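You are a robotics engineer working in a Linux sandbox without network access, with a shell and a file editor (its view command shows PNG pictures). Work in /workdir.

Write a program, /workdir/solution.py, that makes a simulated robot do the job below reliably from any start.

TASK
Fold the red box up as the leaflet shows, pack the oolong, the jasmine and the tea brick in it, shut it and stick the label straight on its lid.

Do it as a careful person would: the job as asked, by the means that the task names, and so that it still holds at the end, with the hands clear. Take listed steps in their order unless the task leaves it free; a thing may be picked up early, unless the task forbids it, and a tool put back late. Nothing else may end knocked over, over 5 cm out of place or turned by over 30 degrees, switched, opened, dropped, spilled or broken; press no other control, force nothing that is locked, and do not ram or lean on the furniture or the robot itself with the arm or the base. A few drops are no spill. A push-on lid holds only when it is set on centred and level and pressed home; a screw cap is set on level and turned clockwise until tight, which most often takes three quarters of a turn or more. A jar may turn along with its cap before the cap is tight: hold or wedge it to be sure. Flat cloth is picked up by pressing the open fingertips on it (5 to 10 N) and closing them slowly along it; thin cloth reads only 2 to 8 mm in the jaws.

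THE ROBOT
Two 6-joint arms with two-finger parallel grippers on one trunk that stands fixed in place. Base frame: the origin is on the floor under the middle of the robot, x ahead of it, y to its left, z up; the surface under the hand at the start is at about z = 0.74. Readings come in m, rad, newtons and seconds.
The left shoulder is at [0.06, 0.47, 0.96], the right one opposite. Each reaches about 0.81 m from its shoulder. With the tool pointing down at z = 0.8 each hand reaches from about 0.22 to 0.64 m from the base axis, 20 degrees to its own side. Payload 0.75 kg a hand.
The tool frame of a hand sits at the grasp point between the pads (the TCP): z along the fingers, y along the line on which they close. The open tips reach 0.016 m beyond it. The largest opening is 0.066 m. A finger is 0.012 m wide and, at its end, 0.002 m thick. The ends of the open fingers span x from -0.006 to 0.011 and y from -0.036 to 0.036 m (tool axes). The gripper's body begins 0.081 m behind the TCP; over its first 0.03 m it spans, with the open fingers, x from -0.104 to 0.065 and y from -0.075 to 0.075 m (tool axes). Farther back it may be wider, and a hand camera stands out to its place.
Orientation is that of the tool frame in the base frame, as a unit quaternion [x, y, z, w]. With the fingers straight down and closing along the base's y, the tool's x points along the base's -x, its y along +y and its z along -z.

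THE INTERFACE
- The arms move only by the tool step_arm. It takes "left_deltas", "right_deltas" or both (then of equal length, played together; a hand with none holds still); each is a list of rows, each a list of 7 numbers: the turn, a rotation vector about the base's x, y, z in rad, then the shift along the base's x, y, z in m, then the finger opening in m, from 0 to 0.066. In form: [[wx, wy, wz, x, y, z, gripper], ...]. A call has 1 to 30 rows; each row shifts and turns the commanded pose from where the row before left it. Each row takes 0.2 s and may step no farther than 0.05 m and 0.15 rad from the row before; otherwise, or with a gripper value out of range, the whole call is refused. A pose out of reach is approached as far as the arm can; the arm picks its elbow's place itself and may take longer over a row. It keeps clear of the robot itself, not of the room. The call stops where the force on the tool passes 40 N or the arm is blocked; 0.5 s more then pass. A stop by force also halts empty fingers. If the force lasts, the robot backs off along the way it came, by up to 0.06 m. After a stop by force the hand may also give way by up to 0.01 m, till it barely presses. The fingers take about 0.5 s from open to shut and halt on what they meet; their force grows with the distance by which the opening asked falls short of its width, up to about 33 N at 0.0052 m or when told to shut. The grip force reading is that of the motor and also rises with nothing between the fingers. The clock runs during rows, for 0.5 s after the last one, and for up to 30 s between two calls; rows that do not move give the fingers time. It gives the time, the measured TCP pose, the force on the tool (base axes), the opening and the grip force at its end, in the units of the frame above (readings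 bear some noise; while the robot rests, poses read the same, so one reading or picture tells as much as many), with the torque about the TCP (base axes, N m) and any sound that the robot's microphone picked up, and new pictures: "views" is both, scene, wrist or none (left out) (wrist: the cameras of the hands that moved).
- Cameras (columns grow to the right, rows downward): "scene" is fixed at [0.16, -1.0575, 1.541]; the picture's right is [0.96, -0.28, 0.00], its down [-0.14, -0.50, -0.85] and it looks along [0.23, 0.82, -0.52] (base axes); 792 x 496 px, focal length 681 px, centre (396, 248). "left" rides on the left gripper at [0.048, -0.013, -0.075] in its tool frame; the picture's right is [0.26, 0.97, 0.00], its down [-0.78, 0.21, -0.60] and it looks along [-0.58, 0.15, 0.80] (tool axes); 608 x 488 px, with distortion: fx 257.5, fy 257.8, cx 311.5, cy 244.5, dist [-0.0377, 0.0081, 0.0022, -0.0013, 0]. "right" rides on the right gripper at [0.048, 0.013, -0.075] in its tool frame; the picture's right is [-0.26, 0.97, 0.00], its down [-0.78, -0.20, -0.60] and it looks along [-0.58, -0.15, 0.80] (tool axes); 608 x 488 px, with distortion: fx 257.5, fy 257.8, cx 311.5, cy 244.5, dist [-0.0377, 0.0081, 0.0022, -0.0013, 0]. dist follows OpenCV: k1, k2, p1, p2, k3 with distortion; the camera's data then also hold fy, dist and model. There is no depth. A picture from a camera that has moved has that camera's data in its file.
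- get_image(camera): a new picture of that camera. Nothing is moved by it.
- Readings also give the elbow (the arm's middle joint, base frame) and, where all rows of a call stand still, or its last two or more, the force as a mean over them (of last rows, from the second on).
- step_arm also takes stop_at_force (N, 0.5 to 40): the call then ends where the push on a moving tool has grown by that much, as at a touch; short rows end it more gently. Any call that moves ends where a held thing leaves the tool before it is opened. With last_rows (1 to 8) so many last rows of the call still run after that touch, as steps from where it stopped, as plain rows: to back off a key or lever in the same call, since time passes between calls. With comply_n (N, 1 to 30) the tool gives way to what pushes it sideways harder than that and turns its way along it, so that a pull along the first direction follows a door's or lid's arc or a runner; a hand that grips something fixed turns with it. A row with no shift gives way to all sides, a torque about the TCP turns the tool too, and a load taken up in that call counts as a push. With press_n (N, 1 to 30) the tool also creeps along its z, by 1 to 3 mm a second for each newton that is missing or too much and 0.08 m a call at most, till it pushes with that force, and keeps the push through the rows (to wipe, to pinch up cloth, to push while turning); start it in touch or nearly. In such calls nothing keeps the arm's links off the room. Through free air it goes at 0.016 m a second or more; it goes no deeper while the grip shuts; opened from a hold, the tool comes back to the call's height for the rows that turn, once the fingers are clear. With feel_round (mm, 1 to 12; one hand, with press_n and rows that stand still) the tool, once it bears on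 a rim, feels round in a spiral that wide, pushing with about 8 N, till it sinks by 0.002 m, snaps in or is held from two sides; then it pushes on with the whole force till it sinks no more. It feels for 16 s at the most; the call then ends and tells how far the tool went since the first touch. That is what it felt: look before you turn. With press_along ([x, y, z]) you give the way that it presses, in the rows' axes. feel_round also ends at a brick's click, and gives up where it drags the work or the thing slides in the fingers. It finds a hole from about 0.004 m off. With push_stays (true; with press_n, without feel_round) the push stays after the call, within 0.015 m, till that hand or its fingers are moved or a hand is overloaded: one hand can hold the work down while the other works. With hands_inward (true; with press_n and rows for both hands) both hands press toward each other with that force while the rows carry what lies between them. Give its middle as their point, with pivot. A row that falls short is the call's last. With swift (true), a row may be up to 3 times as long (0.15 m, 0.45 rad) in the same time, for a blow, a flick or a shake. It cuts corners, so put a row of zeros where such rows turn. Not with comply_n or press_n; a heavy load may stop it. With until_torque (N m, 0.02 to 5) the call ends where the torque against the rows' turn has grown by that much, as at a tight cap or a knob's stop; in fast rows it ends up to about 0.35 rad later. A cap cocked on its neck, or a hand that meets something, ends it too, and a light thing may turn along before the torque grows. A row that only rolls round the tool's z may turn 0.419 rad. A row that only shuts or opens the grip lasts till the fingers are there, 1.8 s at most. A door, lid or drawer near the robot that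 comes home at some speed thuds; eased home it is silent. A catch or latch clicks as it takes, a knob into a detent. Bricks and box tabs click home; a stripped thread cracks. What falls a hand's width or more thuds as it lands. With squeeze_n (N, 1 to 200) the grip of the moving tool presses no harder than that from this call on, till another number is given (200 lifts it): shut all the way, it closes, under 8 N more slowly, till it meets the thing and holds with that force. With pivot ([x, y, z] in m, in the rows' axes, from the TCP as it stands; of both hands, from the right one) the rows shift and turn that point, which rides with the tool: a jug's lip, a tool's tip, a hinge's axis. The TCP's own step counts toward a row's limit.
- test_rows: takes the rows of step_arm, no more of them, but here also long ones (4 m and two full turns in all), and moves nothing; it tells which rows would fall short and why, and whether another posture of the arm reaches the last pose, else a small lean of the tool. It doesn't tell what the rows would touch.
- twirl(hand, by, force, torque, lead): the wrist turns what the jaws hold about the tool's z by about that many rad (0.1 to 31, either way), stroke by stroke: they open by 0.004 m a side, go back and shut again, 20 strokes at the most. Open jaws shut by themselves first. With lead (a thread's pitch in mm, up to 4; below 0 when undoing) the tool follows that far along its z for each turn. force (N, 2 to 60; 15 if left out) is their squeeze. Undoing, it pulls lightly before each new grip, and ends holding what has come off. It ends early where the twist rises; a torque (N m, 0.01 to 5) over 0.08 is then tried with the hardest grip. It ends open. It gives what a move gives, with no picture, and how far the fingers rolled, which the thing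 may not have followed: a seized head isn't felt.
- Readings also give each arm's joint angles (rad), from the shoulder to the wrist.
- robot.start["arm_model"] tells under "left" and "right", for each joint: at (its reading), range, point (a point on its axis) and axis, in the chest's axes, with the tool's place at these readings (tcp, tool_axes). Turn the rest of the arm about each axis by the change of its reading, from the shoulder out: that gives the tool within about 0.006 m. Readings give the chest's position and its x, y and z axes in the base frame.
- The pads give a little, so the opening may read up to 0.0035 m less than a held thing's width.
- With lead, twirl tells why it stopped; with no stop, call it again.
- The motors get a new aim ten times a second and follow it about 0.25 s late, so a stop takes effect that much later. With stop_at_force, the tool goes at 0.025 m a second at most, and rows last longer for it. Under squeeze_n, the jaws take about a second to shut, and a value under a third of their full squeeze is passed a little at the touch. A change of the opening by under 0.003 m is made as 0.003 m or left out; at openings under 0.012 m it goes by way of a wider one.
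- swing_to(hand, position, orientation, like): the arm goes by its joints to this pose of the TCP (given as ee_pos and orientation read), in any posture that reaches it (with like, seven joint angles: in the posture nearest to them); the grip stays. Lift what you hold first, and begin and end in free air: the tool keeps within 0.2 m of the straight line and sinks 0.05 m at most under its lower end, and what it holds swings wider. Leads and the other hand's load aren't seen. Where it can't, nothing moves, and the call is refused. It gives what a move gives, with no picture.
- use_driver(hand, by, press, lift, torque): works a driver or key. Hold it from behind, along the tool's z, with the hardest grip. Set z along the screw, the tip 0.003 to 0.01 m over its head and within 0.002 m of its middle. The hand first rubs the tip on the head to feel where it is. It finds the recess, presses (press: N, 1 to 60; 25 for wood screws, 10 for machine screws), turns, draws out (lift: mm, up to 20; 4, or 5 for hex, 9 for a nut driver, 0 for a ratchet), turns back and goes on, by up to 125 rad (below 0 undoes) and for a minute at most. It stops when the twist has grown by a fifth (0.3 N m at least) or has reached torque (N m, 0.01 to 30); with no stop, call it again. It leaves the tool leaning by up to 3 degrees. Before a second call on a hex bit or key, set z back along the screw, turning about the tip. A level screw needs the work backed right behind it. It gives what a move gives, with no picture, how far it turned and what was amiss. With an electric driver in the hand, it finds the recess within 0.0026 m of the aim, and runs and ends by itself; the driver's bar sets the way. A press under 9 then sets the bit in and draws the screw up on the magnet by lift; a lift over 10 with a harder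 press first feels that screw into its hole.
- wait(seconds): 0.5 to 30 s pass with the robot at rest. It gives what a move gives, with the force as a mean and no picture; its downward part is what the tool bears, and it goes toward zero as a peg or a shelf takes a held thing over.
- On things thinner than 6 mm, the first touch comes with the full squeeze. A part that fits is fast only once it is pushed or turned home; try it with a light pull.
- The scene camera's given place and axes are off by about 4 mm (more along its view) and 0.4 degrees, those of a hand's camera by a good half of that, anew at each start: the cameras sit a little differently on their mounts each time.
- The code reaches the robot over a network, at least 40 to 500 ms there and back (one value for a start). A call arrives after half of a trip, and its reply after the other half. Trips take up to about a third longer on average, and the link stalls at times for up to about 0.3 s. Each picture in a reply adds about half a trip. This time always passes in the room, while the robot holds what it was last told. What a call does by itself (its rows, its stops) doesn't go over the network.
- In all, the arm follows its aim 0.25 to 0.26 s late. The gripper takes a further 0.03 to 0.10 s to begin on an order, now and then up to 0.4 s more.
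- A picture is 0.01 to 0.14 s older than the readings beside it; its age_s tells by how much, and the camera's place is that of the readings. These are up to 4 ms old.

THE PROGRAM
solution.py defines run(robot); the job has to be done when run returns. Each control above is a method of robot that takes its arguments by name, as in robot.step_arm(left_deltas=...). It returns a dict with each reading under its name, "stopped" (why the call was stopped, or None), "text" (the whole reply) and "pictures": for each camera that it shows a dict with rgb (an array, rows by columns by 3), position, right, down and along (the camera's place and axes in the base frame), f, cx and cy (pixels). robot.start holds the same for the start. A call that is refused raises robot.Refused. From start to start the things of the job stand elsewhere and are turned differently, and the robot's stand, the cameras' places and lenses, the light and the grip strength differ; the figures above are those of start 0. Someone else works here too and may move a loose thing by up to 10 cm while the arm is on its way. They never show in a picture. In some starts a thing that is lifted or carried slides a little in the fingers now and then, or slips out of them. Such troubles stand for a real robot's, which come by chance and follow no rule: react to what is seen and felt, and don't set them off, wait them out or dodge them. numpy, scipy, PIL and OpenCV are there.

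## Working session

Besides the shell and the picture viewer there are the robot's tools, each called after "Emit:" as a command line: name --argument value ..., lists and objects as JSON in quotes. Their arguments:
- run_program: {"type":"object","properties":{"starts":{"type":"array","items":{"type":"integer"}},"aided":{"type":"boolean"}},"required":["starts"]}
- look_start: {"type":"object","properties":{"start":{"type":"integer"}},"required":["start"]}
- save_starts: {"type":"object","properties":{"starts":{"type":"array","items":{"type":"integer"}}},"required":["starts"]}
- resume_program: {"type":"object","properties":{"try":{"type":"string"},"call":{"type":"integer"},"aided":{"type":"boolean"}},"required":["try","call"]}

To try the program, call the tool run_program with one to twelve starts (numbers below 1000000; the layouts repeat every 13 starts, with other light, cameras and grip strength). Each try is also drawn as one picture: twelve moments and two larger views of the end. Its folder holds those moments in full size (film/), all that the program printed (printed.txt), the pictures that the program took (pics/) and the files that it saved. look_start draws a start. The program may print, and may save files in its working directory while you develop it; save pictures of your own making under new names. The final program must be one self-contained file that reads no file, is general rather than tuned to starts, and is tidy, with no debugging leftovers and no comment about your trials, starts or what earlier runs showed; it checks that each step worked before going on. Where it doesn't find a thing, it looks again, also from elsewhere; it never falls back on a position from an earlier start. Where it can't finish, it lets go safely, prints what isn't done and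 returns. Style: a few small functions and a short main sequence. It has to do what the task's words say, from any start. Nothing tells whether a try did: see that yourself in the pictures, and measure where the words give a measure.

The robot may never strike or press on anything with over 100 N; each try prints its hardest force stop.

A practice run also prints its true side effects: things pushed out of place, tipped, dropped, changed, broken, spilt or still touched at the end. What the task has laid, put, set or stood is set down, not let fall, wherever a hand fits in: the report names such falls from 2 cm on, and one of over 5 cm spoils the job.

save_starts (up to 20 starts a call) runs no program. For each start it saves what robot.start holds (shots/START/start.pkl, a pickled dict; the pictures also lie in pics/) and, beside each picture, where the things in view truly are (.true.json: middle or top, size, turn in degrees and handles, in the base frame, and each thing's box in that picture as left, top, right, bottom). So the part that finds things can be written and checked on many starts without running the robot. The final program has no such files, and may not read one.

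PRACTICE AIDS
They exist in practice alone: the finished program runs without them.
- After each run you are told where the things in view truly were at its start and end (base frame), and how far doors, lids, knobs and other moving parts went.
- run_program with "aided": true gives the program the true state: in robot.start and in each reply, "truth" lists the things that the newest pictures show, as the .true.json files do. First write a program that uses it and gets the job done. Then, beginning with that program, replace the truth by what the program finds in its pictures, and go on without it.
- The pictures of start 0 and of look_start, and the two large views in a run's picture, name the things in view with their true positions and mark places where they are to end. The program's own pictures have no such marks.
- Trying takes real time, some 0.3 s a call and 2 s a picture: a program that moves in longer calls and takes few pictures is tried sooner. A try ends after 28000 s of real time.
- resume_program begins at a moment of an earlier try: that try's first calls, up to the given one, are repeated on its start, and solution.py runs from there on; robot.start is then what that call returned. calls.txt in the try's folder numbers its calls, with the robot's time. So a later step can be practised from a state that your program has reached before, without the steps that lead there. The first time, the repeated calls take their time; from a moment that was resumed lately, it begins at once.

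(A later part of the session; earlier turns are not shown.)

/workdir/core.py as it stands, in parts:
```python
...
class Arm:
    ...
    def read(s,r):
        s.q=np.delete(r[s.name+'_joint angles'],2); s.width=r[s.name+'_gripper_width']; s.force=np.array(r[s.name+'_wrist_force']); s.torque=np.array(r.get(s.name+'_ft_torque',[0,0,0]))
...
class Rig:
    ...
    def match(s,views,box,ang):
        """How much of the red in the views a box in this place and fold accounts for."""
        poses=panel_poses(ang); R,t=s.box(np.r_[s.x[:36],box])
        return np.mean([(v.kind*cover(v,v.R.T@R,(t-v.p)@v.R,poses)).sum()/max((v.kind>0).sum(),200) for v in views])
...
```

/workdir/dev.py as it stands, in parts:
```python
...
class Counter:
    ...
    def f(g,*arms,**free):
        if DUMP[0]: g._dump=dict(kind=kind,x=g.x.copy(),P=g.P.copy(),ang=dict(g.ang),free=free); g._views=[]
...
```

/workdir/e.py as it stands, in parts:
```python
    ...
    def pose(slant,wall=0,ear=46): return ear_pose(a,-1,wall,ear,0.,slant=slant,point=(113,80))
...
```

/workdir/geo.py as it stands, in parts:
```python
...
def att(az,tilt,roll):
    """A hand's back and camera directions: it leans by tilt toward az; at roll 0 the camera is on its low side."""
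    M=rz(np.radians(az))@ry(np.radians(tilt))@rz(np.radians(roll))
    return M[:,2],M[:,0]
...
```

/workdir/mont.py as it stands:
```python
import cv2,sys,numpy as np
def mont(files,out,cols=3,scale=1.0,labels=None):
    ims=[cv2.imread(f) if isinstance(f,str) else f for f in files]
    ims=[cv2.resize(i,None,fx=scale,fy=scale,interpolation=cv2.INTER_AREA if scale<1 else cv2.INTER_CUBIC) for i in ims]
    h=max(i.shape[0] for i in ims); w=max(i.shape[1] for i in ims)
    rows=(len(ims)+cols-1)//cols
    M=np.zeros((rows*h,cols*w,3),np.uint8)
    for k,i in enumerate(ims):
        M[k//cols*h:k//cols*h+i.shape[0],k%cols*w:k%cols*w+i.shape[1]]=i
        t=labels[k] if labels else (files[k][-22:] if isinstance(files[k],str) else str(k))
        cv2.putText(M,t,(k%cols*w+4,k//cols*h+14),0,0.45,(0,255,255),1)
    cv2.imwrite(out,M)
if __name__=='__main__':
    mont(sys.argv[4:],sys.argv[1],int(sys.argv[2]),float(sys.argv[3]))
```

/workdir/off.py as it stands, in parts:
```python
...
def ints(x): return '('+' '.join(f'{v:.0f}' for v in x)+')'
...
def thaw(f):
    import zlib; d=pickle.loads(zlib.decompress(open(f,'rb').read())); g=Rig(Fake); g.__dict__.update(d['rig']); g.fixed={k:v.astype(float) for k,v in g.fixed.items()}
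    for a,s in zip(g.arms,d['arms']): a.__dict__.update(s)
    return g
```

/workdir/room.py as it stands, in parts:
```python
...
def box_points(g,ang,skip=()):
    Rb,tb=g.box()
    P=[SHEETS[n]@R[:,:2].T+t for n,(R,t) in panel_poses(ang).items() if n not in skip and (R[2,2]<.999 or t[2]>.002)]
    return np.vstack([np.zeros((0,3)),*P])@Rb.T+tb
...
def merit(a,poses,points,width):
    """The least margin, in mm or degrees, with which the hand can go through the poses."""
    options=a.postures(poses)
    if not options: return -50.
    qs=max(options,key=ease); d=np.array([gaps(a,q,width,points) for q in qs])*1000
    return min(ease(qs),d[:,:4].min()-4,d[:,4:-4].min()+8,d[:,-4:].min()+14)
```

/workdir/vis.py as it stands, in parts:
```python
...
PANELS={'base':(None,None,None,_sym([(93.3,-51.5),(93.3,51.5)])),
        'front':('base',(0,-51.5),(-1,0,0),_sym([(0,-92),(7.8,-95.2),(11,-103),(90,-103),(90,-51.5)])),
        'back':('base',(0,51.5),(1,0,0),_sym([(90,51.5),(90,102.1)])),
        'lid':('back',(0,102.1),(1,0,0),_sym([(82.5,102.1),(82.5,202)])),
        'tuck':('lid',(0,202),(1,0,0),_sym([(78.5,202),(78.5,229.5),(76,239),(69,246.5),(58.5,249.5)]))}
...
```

```bash
cd /workdir && cat off.py ed.py sm.sh lg.sh && ls runs | tail -20 && grep -h "tuck\b\|\* tuck\|\* wing" runs/099_start*/log.txt | grep "\*" | cut -c1-200 | head -50
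```

```text
for _f in 'core vis room find geo scan shift carry job'.split(): exec(open(f'/workdir/{_f}.py').read())
_d=open('/workdir/dev.py').read(); exec(_d[:_d.index('class Counter')])
def ints(x): return '('+' '.join(f'{v:.0f}' for v in x)+')'
class Fake:
    start={s+k:v for s in('left','right') for k,v in(('_joint angles',[.9,.2,0,1.3,0,1.6,.9]),('_gripper_width',.066),('_wrist_force',[0,0,0]))}
def load(k):
    d=pickle.load(open(f'/workdir/sv/{k}.pkl','rb')); g=Rig(Fake); V=[]
    for v in d['views']:
        a={'left':g.left,'right':g.right}.get(v['name'])
        if a: a.q,a.width=v['q'],v['width']
        V.append(g.look(a,v['pic']))
    return g,V,d['truth']
def ready(k):
    g,V,T=load(k); g.x,g.P=pickle.load(open(f'/workdir/sv/c{k}.pkl','rb')); refresh(g,V); return g,V,T
def topview(im): return np.ascontiguousarray(im[::-1,::-1])
def thaw(f):
    import zlib; d=pickle.loads(zlib.decompress(open(f,'rb').read())); g=Rig(Fake); g.__dict__.update(d['rig']); g.fixed={k:v.astype(float) for k,v in g.fixed.items()}
    for a,s in zip(g.arms,d['arms']): a.__dict__.update(s)
    return g
def sub(f,a,b,n=1):
    s=open(f).read(); assert s.count(a)>=1,(f,a); assert n==0 or s.count(a)==n,(f,a,s.count(a)); open(f,'w').write(s.replace(a,b))
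def put(f,name,new):
    """Replace a top-level function (up to the next top-level statement)."""
    import re
    s=open(f).read(); i=s.index('def '+name+'('); m=re.search(r'\n(?=\S)',s[i:]); j=i+m.end() if m else len(s)
    open(f,'w').write(s[:i]+new.lstrip('\n')+s[j:])
# sm.sh run : short summary of each start
for d in runs/$1_*; do echo "== ${d#runs/}"; grep -h 'FAILED\|GAVE\|SHORT\|thud\|crack' $d/log.txt | sed 's/stopped in row//; s/the force on the tool passed its limit//; s/(the reading[^ ]*//; s/FAILED in //; s/move from //; s/hand out of reach, approached as far as the arm can: row [0-9]* (row [0-9]*: the arm would//; s/the card is not between the fingers//' | grep -v 'left the tool' | awk '{k=$2 $3 $4} k!=p{print} {p=k}' | head -${3:-7} | cut -c1-${2:-150}
python3 - $d <<'P'
import sys,re
L=open(sys.argv[1]+'/log.txt').read(); E=[l for l in L.split('\n') if ' END ' in l]
if ' DONE' in L and len(E)>1: print('  DONE',*re.findall(r'(?:lid|tuck|top.|wing.)=\d+',E[0]),E[1].split('END')[1])
P
done
# lg.sh run [from-pattern]
sed -n "/${2:-.}/,\$p" runs/$1*/log.txt | grep -v '> raise_side\|raised' | sed 's/ back=[0-9]*//; s/ front=[0-9]*//; s/ [bf]ear[LR]=[0-9]*//g; s/ lid=[-0-9]\b//; s/ tuck=[-0-9]\b//; s/\/nan//g' | cut -c1-${3:-170}
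097_start43
097_start44
097_start45
097_start46
097_start47
097_start49
098_start44
099_start52
099_start53
099_start54
099_start55
099_start56
099_start57
099_start58
099_start59
099_start60
099_start61
099_start62
099_start63
100_start55
629  * tuck innerL=85 innerR=87 topL=94 tuck=138 box(366 32 -95) err(-2 3 1) tilt2 l(-28 38 134)e(-3 10 7)w0.0 r(69 54 86)e(1 3 -1)w2.2
657  * wingL innerL=85 innerR=87 lid=-4 topL=94 tuck=72 wingL=69 box(371 9 -85) err(5 22 -9) tilt2 l(-76 45 116)e(-19 18 0)w0.0
688  * wingL innerL=85 topL=94 tuck=64 wingL=144 box(363 31 -82) err(-0 2 -0) l(-59 30 118)e(-2 3 3)w0.0
715  * wingR innerR=87 tuck=62 wingL=86 wingR=154 box(362 30 -83) err(3 0 1) r(53 28 117)e(-4 1 2)w0.0
620  * tuck topL=93 tuck=141 box(371 33 -97) err(2 5 2) l(-27 37 134)e(-2 9 7)w0.0 r(68 54 88)e(0 2 1)w2.1
648  * wingL innerL=86 topL=93 tuck=74 wingL=157 box(372 34 -95) err(6 -1 -1) l(-55 28 117)e(2 1 1)w0.0
675  * wingR innerR=87 tuck=67 wingL=93 wingR=150 box(372 33 -95) err(4 3 0) r(54 26 118)e(-3 -2 2)w0.0
718  * entry lid=63 tuck=117 wingL=100 box(377 31 -97) err(3 5 0) l(16 -28 84)e(4 -3 5)w27.5 r(12 61 39)e(0 4 1)w0.0
720  * in lid=70 tuck=116 wingL=98 box(377 32 -97) err(3 4 0) l(15 -32 74)e(3 1 7)w27.1 r(11 59 38)e(-1 3 0)w0.0
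906  * tuck innerR=86 topR=93 tuck=145 box(357 28 -92) err(-2 -0 0) l(-28 35 131)e(-3 7 5)w0.0 r(68 52 87)e(-0 1 -1)w2.0
933  * wingL innerL=86 topL=93 tuck=71 wingL=164 box(362 28 -92) err(9 -1 -0) l(-54 27 118)e(3 -1 2)w0.0
962  * wingR innerR=87 tuck=63 wingL=98 wingR=148 box(362 31 -91) err(-1 -4 -0) r(54 27 117)e(-3 -1 2)w0.0
1004  * entry innerR=87 lid=59 tuck=124 wingR=97 box(361 33 -94) err(1 -0 0) l(16 -26 85)e(4 0 6)w27.3 r(10 59 42)e(-2 2 4)w0.0
1006  * in innerR=87 lid=70 tuck=114 wingR=97 box(362 33 -94) err(-0 -0 0) l(17 -32 76)e(5 1 8)w27.5 r(10 59 43)e(-2 2 5)w0.0
642  * tuck innerR=85 topL=93 topR=94 tuck=146 box(361 28 -94) err(2 2 1) l(-29 36 132)e(-4 8 5)w0.0 r(67 52 88)e(-1 1 -0)w2.1
671  * wingL innerL=86 lid=-7 topL=93 topR=94 tuck=84 wingL=69 box(351 2 -82) err(18 30 -9) tilt2 l(-71 43 117)e(-14 15 2)w0.0
701  * wingR innerR=86 topR=94 tuck=67 wingL=39 wingR=156 box(352 19 -80) err(-0 1 4) r(54 30 119)e(-3 3 4)w0.0
736  * tuck innerL=86 topL=93 topR=93 tuck=144 box(370 28 -95) err(-0 5 1) tilt2 l(-29 37 134)e(-4 9 7)w0.0 r(70 50 86)e(2 -1 -2)w2.0
764  * wingL innerL=86 topL=93 topR=93 tuck=71 wingL=163 box(373 27 -94) err(7 3 0) l(-55 28 116)e(2 1 1)w0.0
795  * wingR innerR=86 topR=93 tuck=63 wingL=97 wingR=148 box(374 29 -94) err(-2 1 1) r(54 27 119)e(-3 -1 3)w0.0
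819  * 72 innerL=86 lid=69 topL=93 topR=93 tuck=66 wingL=163 wingR=160 box(373 31 -94) err(-0 1 1) l(-70 -13 73)e(-5 5 3)w10.3 r(66 -13 74)e(1 5 3)w10.0
838  * entry innerR=87 lid=60 tuck=125 wingL=100 wingR=96 box(377 30 -95) err(-2 6 -2) l(15 -23 84)e(3 3 5)w28.0 r(9 60 45)e(-3 3 7)w0.0
840  * in innerR=87 lid=71 tuck=118 wingL=100 wingR=96 box(377 29 -95) err(-2 7 -2) l(17 -29 73)e(5 4 6)w28.0 r(9 60 45)e(-3 3 7)w0.0
747  * tuck innerR=86 topL=93 topR=93 tuck=146 box(395 45 -96) err(-3 -2 1) l(-29 33 127)e(-4 5 0)w0.0 r(69 53 86)e(1 2 -2)w2.1
776  * wingL innerL=86 lid=-5 topL=93 topR=93 tuck=80 wingL=61 box(400 15 -77) err(-5 22 -18) l(-77 46 115)e(-20 19 -1)w0.0
807  * wingL innerL=86 topL=93 tuck=73 wingL=150 box(383 30 -73) err(-3 -4 -0) l(-55 27 117)e(2 -0 1)w0.0
838  * wingR innerR=87 lid=-6 topL=93 topR=93 tuck=83 wingR=74 box(353 39 -77) err(28 -8 4) tilt10 r(81 49 118)e(24 22 3)w0.0
867  * wingR innerR=87 tuck=66 wingR=151 box(350 38 -86) err(-4 -3 0) r(53 27 119)e(-4 -0 3)w0.0
910  * entry innerR=87 lid=58 tuck=121 wingL=98 wingR=98 box(356 36 -87) err(-5 -2 -1) l(16 -23 86)e(4 3 7)w28.0 r(11 61 44)e(-1 5 6)w0.0
912  * in innerR=87 lid=70 tuck=110 wingL=98 wingR=98 box(357 37 -87) err(-6 -3 -1) l(16 -32 73)e(4 1 6)w26.2 r(11 61 44)e(-1 5 6)w0.0
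652  * tuck innerR=87 lid=2 tuck=135 box(352 35 -93) err(7 -1 2) tilt4 l(-28 45 144)e(-3 17 17)w0.0 r(70 52 85)e(2 0 -3)w2.7
680  * tuck innerR=87 tuck=140 box(357 35 -93) err(3 5 0) tilt2 l(-26 31 129)e(-1 3 2)w0.0 r(68 54 89)e(0 2 1)w2.1
706  * wingL innerL=86 topL=93 tuck=74 wingL=149 box(357 35 -93) err(6 5 1) l(-56 28 118)e(1 1 2)w0.0
735  * wingR innerR=87 tuck=63 wingR=145 box(358 41 -96) err(4 -4 3) r(55 27 117)e(-2 -1 2)w0.0
682  * tuck innerR=87 tuck=143 box(374 60 -97) err(-3 -1 1) l(-28 36 131)e(-3 8 4)w0.0 r(68 53 88)e(-0 2 -0)w2.1
709  * wingL innerL=86 topL=93 tuck=74 wingL=153 box(377 57 -96) err(2 3 -1) tilt2 l(-54 29 120)e(3 1 4)w0.0
739  * wingR innerR=87 tuck=67 wingR=150 box(377 58 -96) err(1 -2 1) r(55 28 118)e(-2 0 2)w0.0
785  * entry lid=62 tuck=122 wingR=99 box(385 52 -94) err(-3 -1 0) l(13 -26 82)e(1 0 3)w26.6 r(11 60 44)e(-1 4 6)w0.0
787  * in lid=70 tuck=112 wingR=99 box(385 52 -94) err(-3 -1 0) l(14 -32 73)e(2 1 6)w26.2 r(11 60 44)e(-1 4 6)w0.0
566  * tuck innerR=86 topR=93 tuck=138 box(373 36 -96) err(-1 -2 1) l(-28 36 133)e(-3 8 6)w0.0 r(70 54 87)e(2 2 -1)w1.8
594  * wingL innerL=87 topL=93 tuck=66 wingL=167 box(381 29 -94) err(8 3 -1) l(-53 28 118)e(4 1 2)w0.0
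624  * wingR innerR=86 topR=93 tuck=58 wingL=100 wingR=157 box(392 32 -94) err(3 -3 0) tilt3 r(52 26 120)e(-4 -2 4)w0.0
668  * entry innerR=87 lid=60 tuck=128 wingR=98 box(388 32 -98) err(4 -2 3) l(13 -26 84)e(1 -0 5)w26.5 r(14 56 38)e(2 -1 -0)w0.0
670  * in innerR=87 lid=70 tuck=123 wingR=98 box(389 31 -97) err(3 -1 2) l(14 -32 74)e(2 1 6)w26.7 r(15 57 37)e(3 0 -1)w0.0
663  * tuck innerR=87 topL=93 tuck=134 box(372 20 -93) err(-0 0 2) tilt2 l(-25 44 140)e(-0 16 13)w0.0 r(69 54 87)e(1 2 -0)w2.2
690  * wingL innerL=86 topL=93 tuck=72 wingL=149 box(373 21 -90) err(5 3 -1) l(-54 28 117)e(3 0 1)w0.0
718  * wingR innerR=87 tuck=67 wingR=147 box(373 21 -90) err(4 2 0) r(55 27 119)e(-2 -1 3)w0.0
760  * entry innerR=87 lid=59 tuck=122 wingL=99 wingR=99 box(370 18 -89) err(5 2 -0) l(17 -27 87)e(5 -2 8)w26.5 r(13 57 40)e(1 0 2)w0.0
762  * in innerR=87 lid=71 tuck=110 wingL=99 wingR=99 box(371 19 -89) err(4 1 -0) l(16 -35 74)e(4 -3 7)w26.5 r(12 56 40)e(-0 -0 2)w0.0
```

```bash
cd /workdir && cat > t_clamp.py <<'E'
exec(open('off.py').read())
import itertools,sys
from multiprocessing import Pool
g=thaw('runs/099_start54/ck_7.pkl')
base={k:v for k,v in g.ang.items()}
print({k:round(v) for k,v in base.items()})
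states=[dict(base,lid=0,tuck=0,wingL=0,wingR=0),dict(base,lid=0,tuck=82,wingL=45,wingR=45),dict(base,lid=35,tuck=82,wingL=90,wingR=90)]
boxes=[(x,y,np.radians(t)) for x,y,t in ((.368,.032,-94),(.34,.0,-75),(.34,.06,-112),(.41,0,-112),(.41,.06,-75),(.34,0,-112),(.34,.06,-75),(.41,0,-75),(.41,.06,-112))]
pts=[]
for b in boxes:
    g.x[36:]=b; pts.append(np.vstack([box_points(g,s,skip=[n for n in PANELS if n[:3] in('out','top','inn','bea','fea')]) for s in states]))
def ev(k):
    m=[]
    for b,P in zip(boxes,pts):
        g.x[36:]=b
        for a in g.arms:
            m.append(merit(a,[a.pose((u,-5,z),*att(*k),0.) for u,z in ((125,45),(98,25))],P,0.))
            if m[-1]<-10: return -99,k,m
    return min(m)+.2*np.mean(m),k,m
with Pool() as p: R=p.map(ev,list(itertools.product(range(-75,46,15),range(25,66,10),range(0,360,20))))
for s,k,m in sorted(R,key=lambda r:-r[0])[:12]: print(round(s,1),k,ints(m))
E
nproc; time python3 t_clamp.py
```

```text
2
{'innerL': 86, 'innerR': 86, 'fearL': 82, 'bearL': 82, 'front': 90, 'back': 90, 'bearR': 82, 'fearR': 82, 'lid': 5, 'outerR': 90, 'topR': 93, 'outerL': 90, 'topL': 93}
16.2 (0, 55, 280) (14 14 14 14 14 14 14 14 14 14 14 14 14 14 14 14 14 14)
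15.4 (0, 55, 240) (13 13 13 13 13 13 13 13 13 13 13 13 13 13 13 13 13 13)
15.1 (0, 55, 300) (16 16 16 16 16 12 16 16 16 16 16 12 16 16 16 16 16 16)
15.0 (0, 55, 260) (13 13 13 13 13 13 13 13 13 13 13 13 13 13 13 13 13 13)
13.9 (15, 55, 0) (16 16 16 16 16 16 11 16 16 11 16 16 16 16 16 16 16 16)
12.8 (0, 55, 320) (11 11 11 11 11 11 11 11 11 11 11 11 11 11 11 11 11 11)
11.9 (15, 55, 280) (14 14 14 14 14 14 10 14 14 9 14 14 14 14 14 14 14 14)
10.0 (15, 55, 20) (8 8 8 8 8 8 8 8 8 8 8 8 8 8 8 8 8 8)
8.6 (0, 45, 280) (11 11 11 11 11 7 11 11 11 11 11 11 11 11 11 11 11 7)
7.0 (15, 55, 260) (6 6 6 6 6 6 6 6 6 6 6 6 6 6 6 6 6 6)
6.6 (0, 45, 200) (8 8 8 8 8 5 8 8 8 8 8 5 8 8 8 8 8 7)
6.6 (15, 55, 300) (5 5 5 5 5 5 5 5 5 5 5 5 5 5 5 5 5 5)
real	0m10.884s
user	0m19.852s
sys	0m0.208s
```

```bash
cd /workdir && cat t_pack.py; grep -n "look tea brick\|STEP 6\|STEP 7\|seek" runs/099_start62/log.txt | head -20; for k in 52 54 55 56 57 58 59 60 61 63; do sed -n '/STEP 6/,/STEP 7/p' runs/099_start$k/log.txt | grep "look tea" | tail -1; done; ls runs/099_start62/pics | tail -5
```

```text
exec(open('/workdir/off.py').read())
import sys
rng=np.random.default_rng(int(sys.argv[1])); 
for trial in range(int(sys.argv[2])):
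    g=thaw(rng.choice(['runs/090_start32/ck_6.pkl','runs/085_start31/ck_6.pkl'])); g.ang.update(front=90,back=90,lid=0)
    name=['tea brick','tea brick','jasmine'][trial%3]
    note(g,'oolong',g.at(*SLOTS['oolong'])); note(g,'jasmine',g.at(*SLOTS['jasmine'])); note(g,'tea brick',np.array([.55,.55,0]))
    while True:
        x=np.array([rng.uniform(.3,.66),rng.uniform(.2,.55),rng.uniform(0,3.14)])
        if x[0]>g.edge+.04 and nearest([x],np.vstack([p for n,p in g.fixed.items() if n!=name]))[0]>.06: break
    note(g,name,x); out=[]; t0=time.time(); zone=g.x[36:38]+turned(grid((-.29,-.1),(.29,.2),.02),g.x[38])
    for k in range(4):
        m,gr=choose_grasp(g,name,g.at(*SLOTS[name]),[g.x[38]-np.pi/2],(20,28)); out.append(f'pack{m:.0f}{ints([np.degrees(gr[0])%360,gr[2],gr[3]])}')
        if m>=2: break
        to=parking(g,name,zone); m,gr=choose_grasp(g,name,to,np.radians((30,60,90,120,210,240,270,300) if name=='tea brick' else range(0,360,45)),(0,20,35,45)); out.append(f'park{m:.0f}{ints([*to*1000,np.degrees(gr[1])])}')
        if m<2:
            x=g.things[name]; note(g,name,np.r_[x[:2]+unit(homeward(g.left,x))[:2]*.11,x[2]])
        else: note(g,name,np.r_[to,gr[1]])
    print(name[:3],ints([*x[:2]*1000,np.degrees(x[2])]),*out,f'{time.time()-t0:.1f}s')
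11:61   look tea brick 2 (478 277 26) (2 5 751 -153 0)
12:71   look tea brick 1 (521 501 31) (2 6 751 -149 0)
122:591 STEP 6 packing the tea
133:630   look tea brick 2 (521 499 31) (2 4 751 -149 0)
134:645   look tea brick None (372 74 -183) (-2 -4 754 175 0)
135:645  > seek left tea brick
136:650   look tea brick None (372 74 -183) (-2 -4 754 175 0)
141:669   look tea brick None (664 114 -112) (290 36 754 175 0)
142:669  > seek left tea brick
143:673   look tea brick None (664 114 -112) (290 36 754 175 0)
144:691  > seek left tea brick
145:695   look tea brick None (561 175 -112) (187 97 754 175 0)
148:710   look tea brick None (672 115 -112) (298 37 754 175 0)
149:710  > seek left tea brick
150:714   look tea brick None (672 115 -112) (298 37 754 175 0)
151:732  > seek left tea brick
152:736   look tea brick None (568 175 -112) (194 97 754 175 0)
155:751   look tea brick None (679 114 -112) (305 36 754 175 0)
156:751  > seek left tea brick
157:755   look tea brick None (679 114 -112) (305 36 754 175 0)
593   look tea brick None (375 76 -184) (1 -1 754 175 0)
596   look tea brick 4 (377 80 -183) (5 3 754 -5 0)
883   look tea brick 4 (358 72 -177) (-2 1 754 0 0)
618   look tea brick 3 (365 77 -183) (3 5 754 -3 0)
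698   look tea brick None (375 73 -183) (-6 3 754 -3 0)
722   look tea brick 4 (387 87 -183) (-2 -2 754 177 0)
624   look tea brick 4 (367 85 -183) (7 6 754 -3 0)
656   look tea brick 4 (378 101 -183) (1 -1 754 175 0)
541   look tea brick 5 (377 81 -183) (2 -0 754 177 0)
636   look tea brick 3 (373 64 -180) (3 3 754 180 0)
996_right.png
998_left.json
998_left.png
999_right.json
999_right.png
```

```bash
cd /workdir && ls runs/099_start62/pics | grep -E "^(64[0-9]|650)_" ; ls runs/099_start52/pics | grep -E "^59[0-9]_"; ls runs/099_start57/pics | grep -E "^69[5-9]_"; cat runs/099_start62/pics/$(ls runs/099_start62/pics | grep -E "^64[0-9]_left.json" | tail -1)
```

```text
646_left.json
646_left.png
647_right.json
647_right.png
650_left.json
650_left.png
594_left.json
594_left.png
595_right.json
595_right.png
598_left.json
598_left.png
695_right.json
695_right.png
699_left.json
699_left.png
{"position": [0.3116, 0.266, 1.015], "right": [0.9055, 0.4236, -0.0243], "down": [0.3335, -0.675, 0.6582], "along": [0.2624, -0.6041, -0.7524], "f": 257.5, "cx": 311.5, "cy": 244.5, "fy": 257.8, "dist": [-0.0377, 0.0081, 0.0022, -0.0013, 0], "model": "radial", "age_s": 0.031}
```

```bash
cd /workdir && python3 mont.py v/a.png 3 0.8 runs/099_start62/pics/646_left.png runs/099_start52/pics/594_left.png runs/099_start57/pics/699_left.png
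```

```text
(no output)
```

View /workdir/v/a.png

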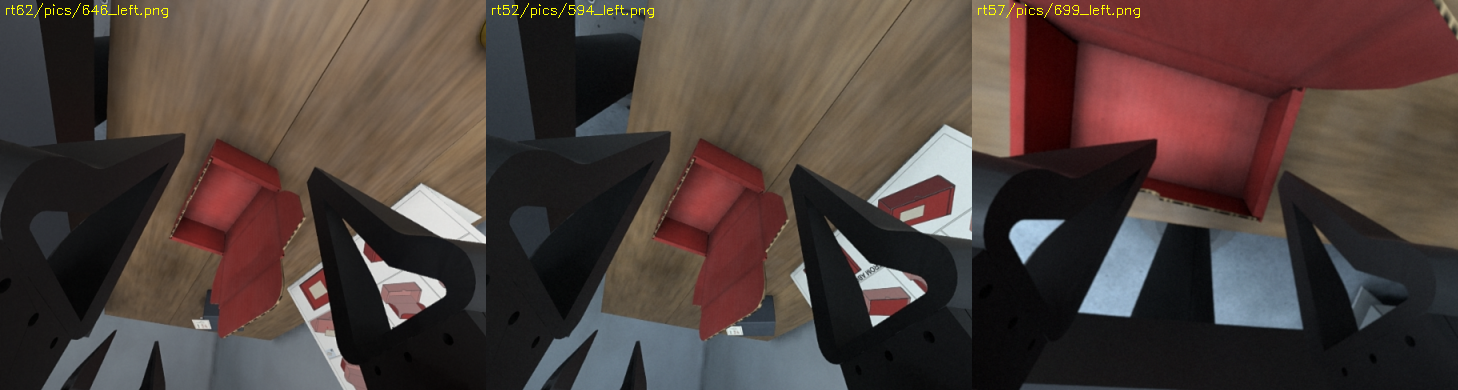

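```bash
cd /workdir && sed -n '640,647p' runs/099_start62/calls.txt | cut -c1-120; cat > pn.py <<'E'
import sys,os,re
def pic(run,n):
    """Picture file of my call number n."""
    L=[l for l in open(f'{run}/calls.txt') if re.match(r'\s*\d+',l)]
    k=sum('get_image' in l for l in L[:n]); F=sorted((f for f in os.listdir(run+'/pics') if f.endswith('png') and not f.startswith('000')),key=lambda f:int(f.split('_')[0]))
    return f'{run}/pics/{F[k-1]}'
if __name__=='__main__': print(*[pic('runs/'+a.split(':')[0],int(a.split(':')[1])) for a in sys.argv[1:]])
E
python3 pn.py 099_start62:645 099_start52:593 099_start57:698; python3 mont.py v/a.png 3 0.8 $(python3 pn.py 099_start62:645 099_start52:593 099_start57:698)
```

```text
640 1156.7 s step_arm
641 1158.9 s step_arm
642 1161.1 s step_arm
643 1162.8 s step_arm
644 1164.3 s step_arm
645 1164.5 s get_image
646 1167.7 s step_arm
647 1173.9 s step_arm
runs/099_start62/pics/702_left.png runs/099_start52/pics/650_left.png runs/099_start57/pics/758_left.png
```

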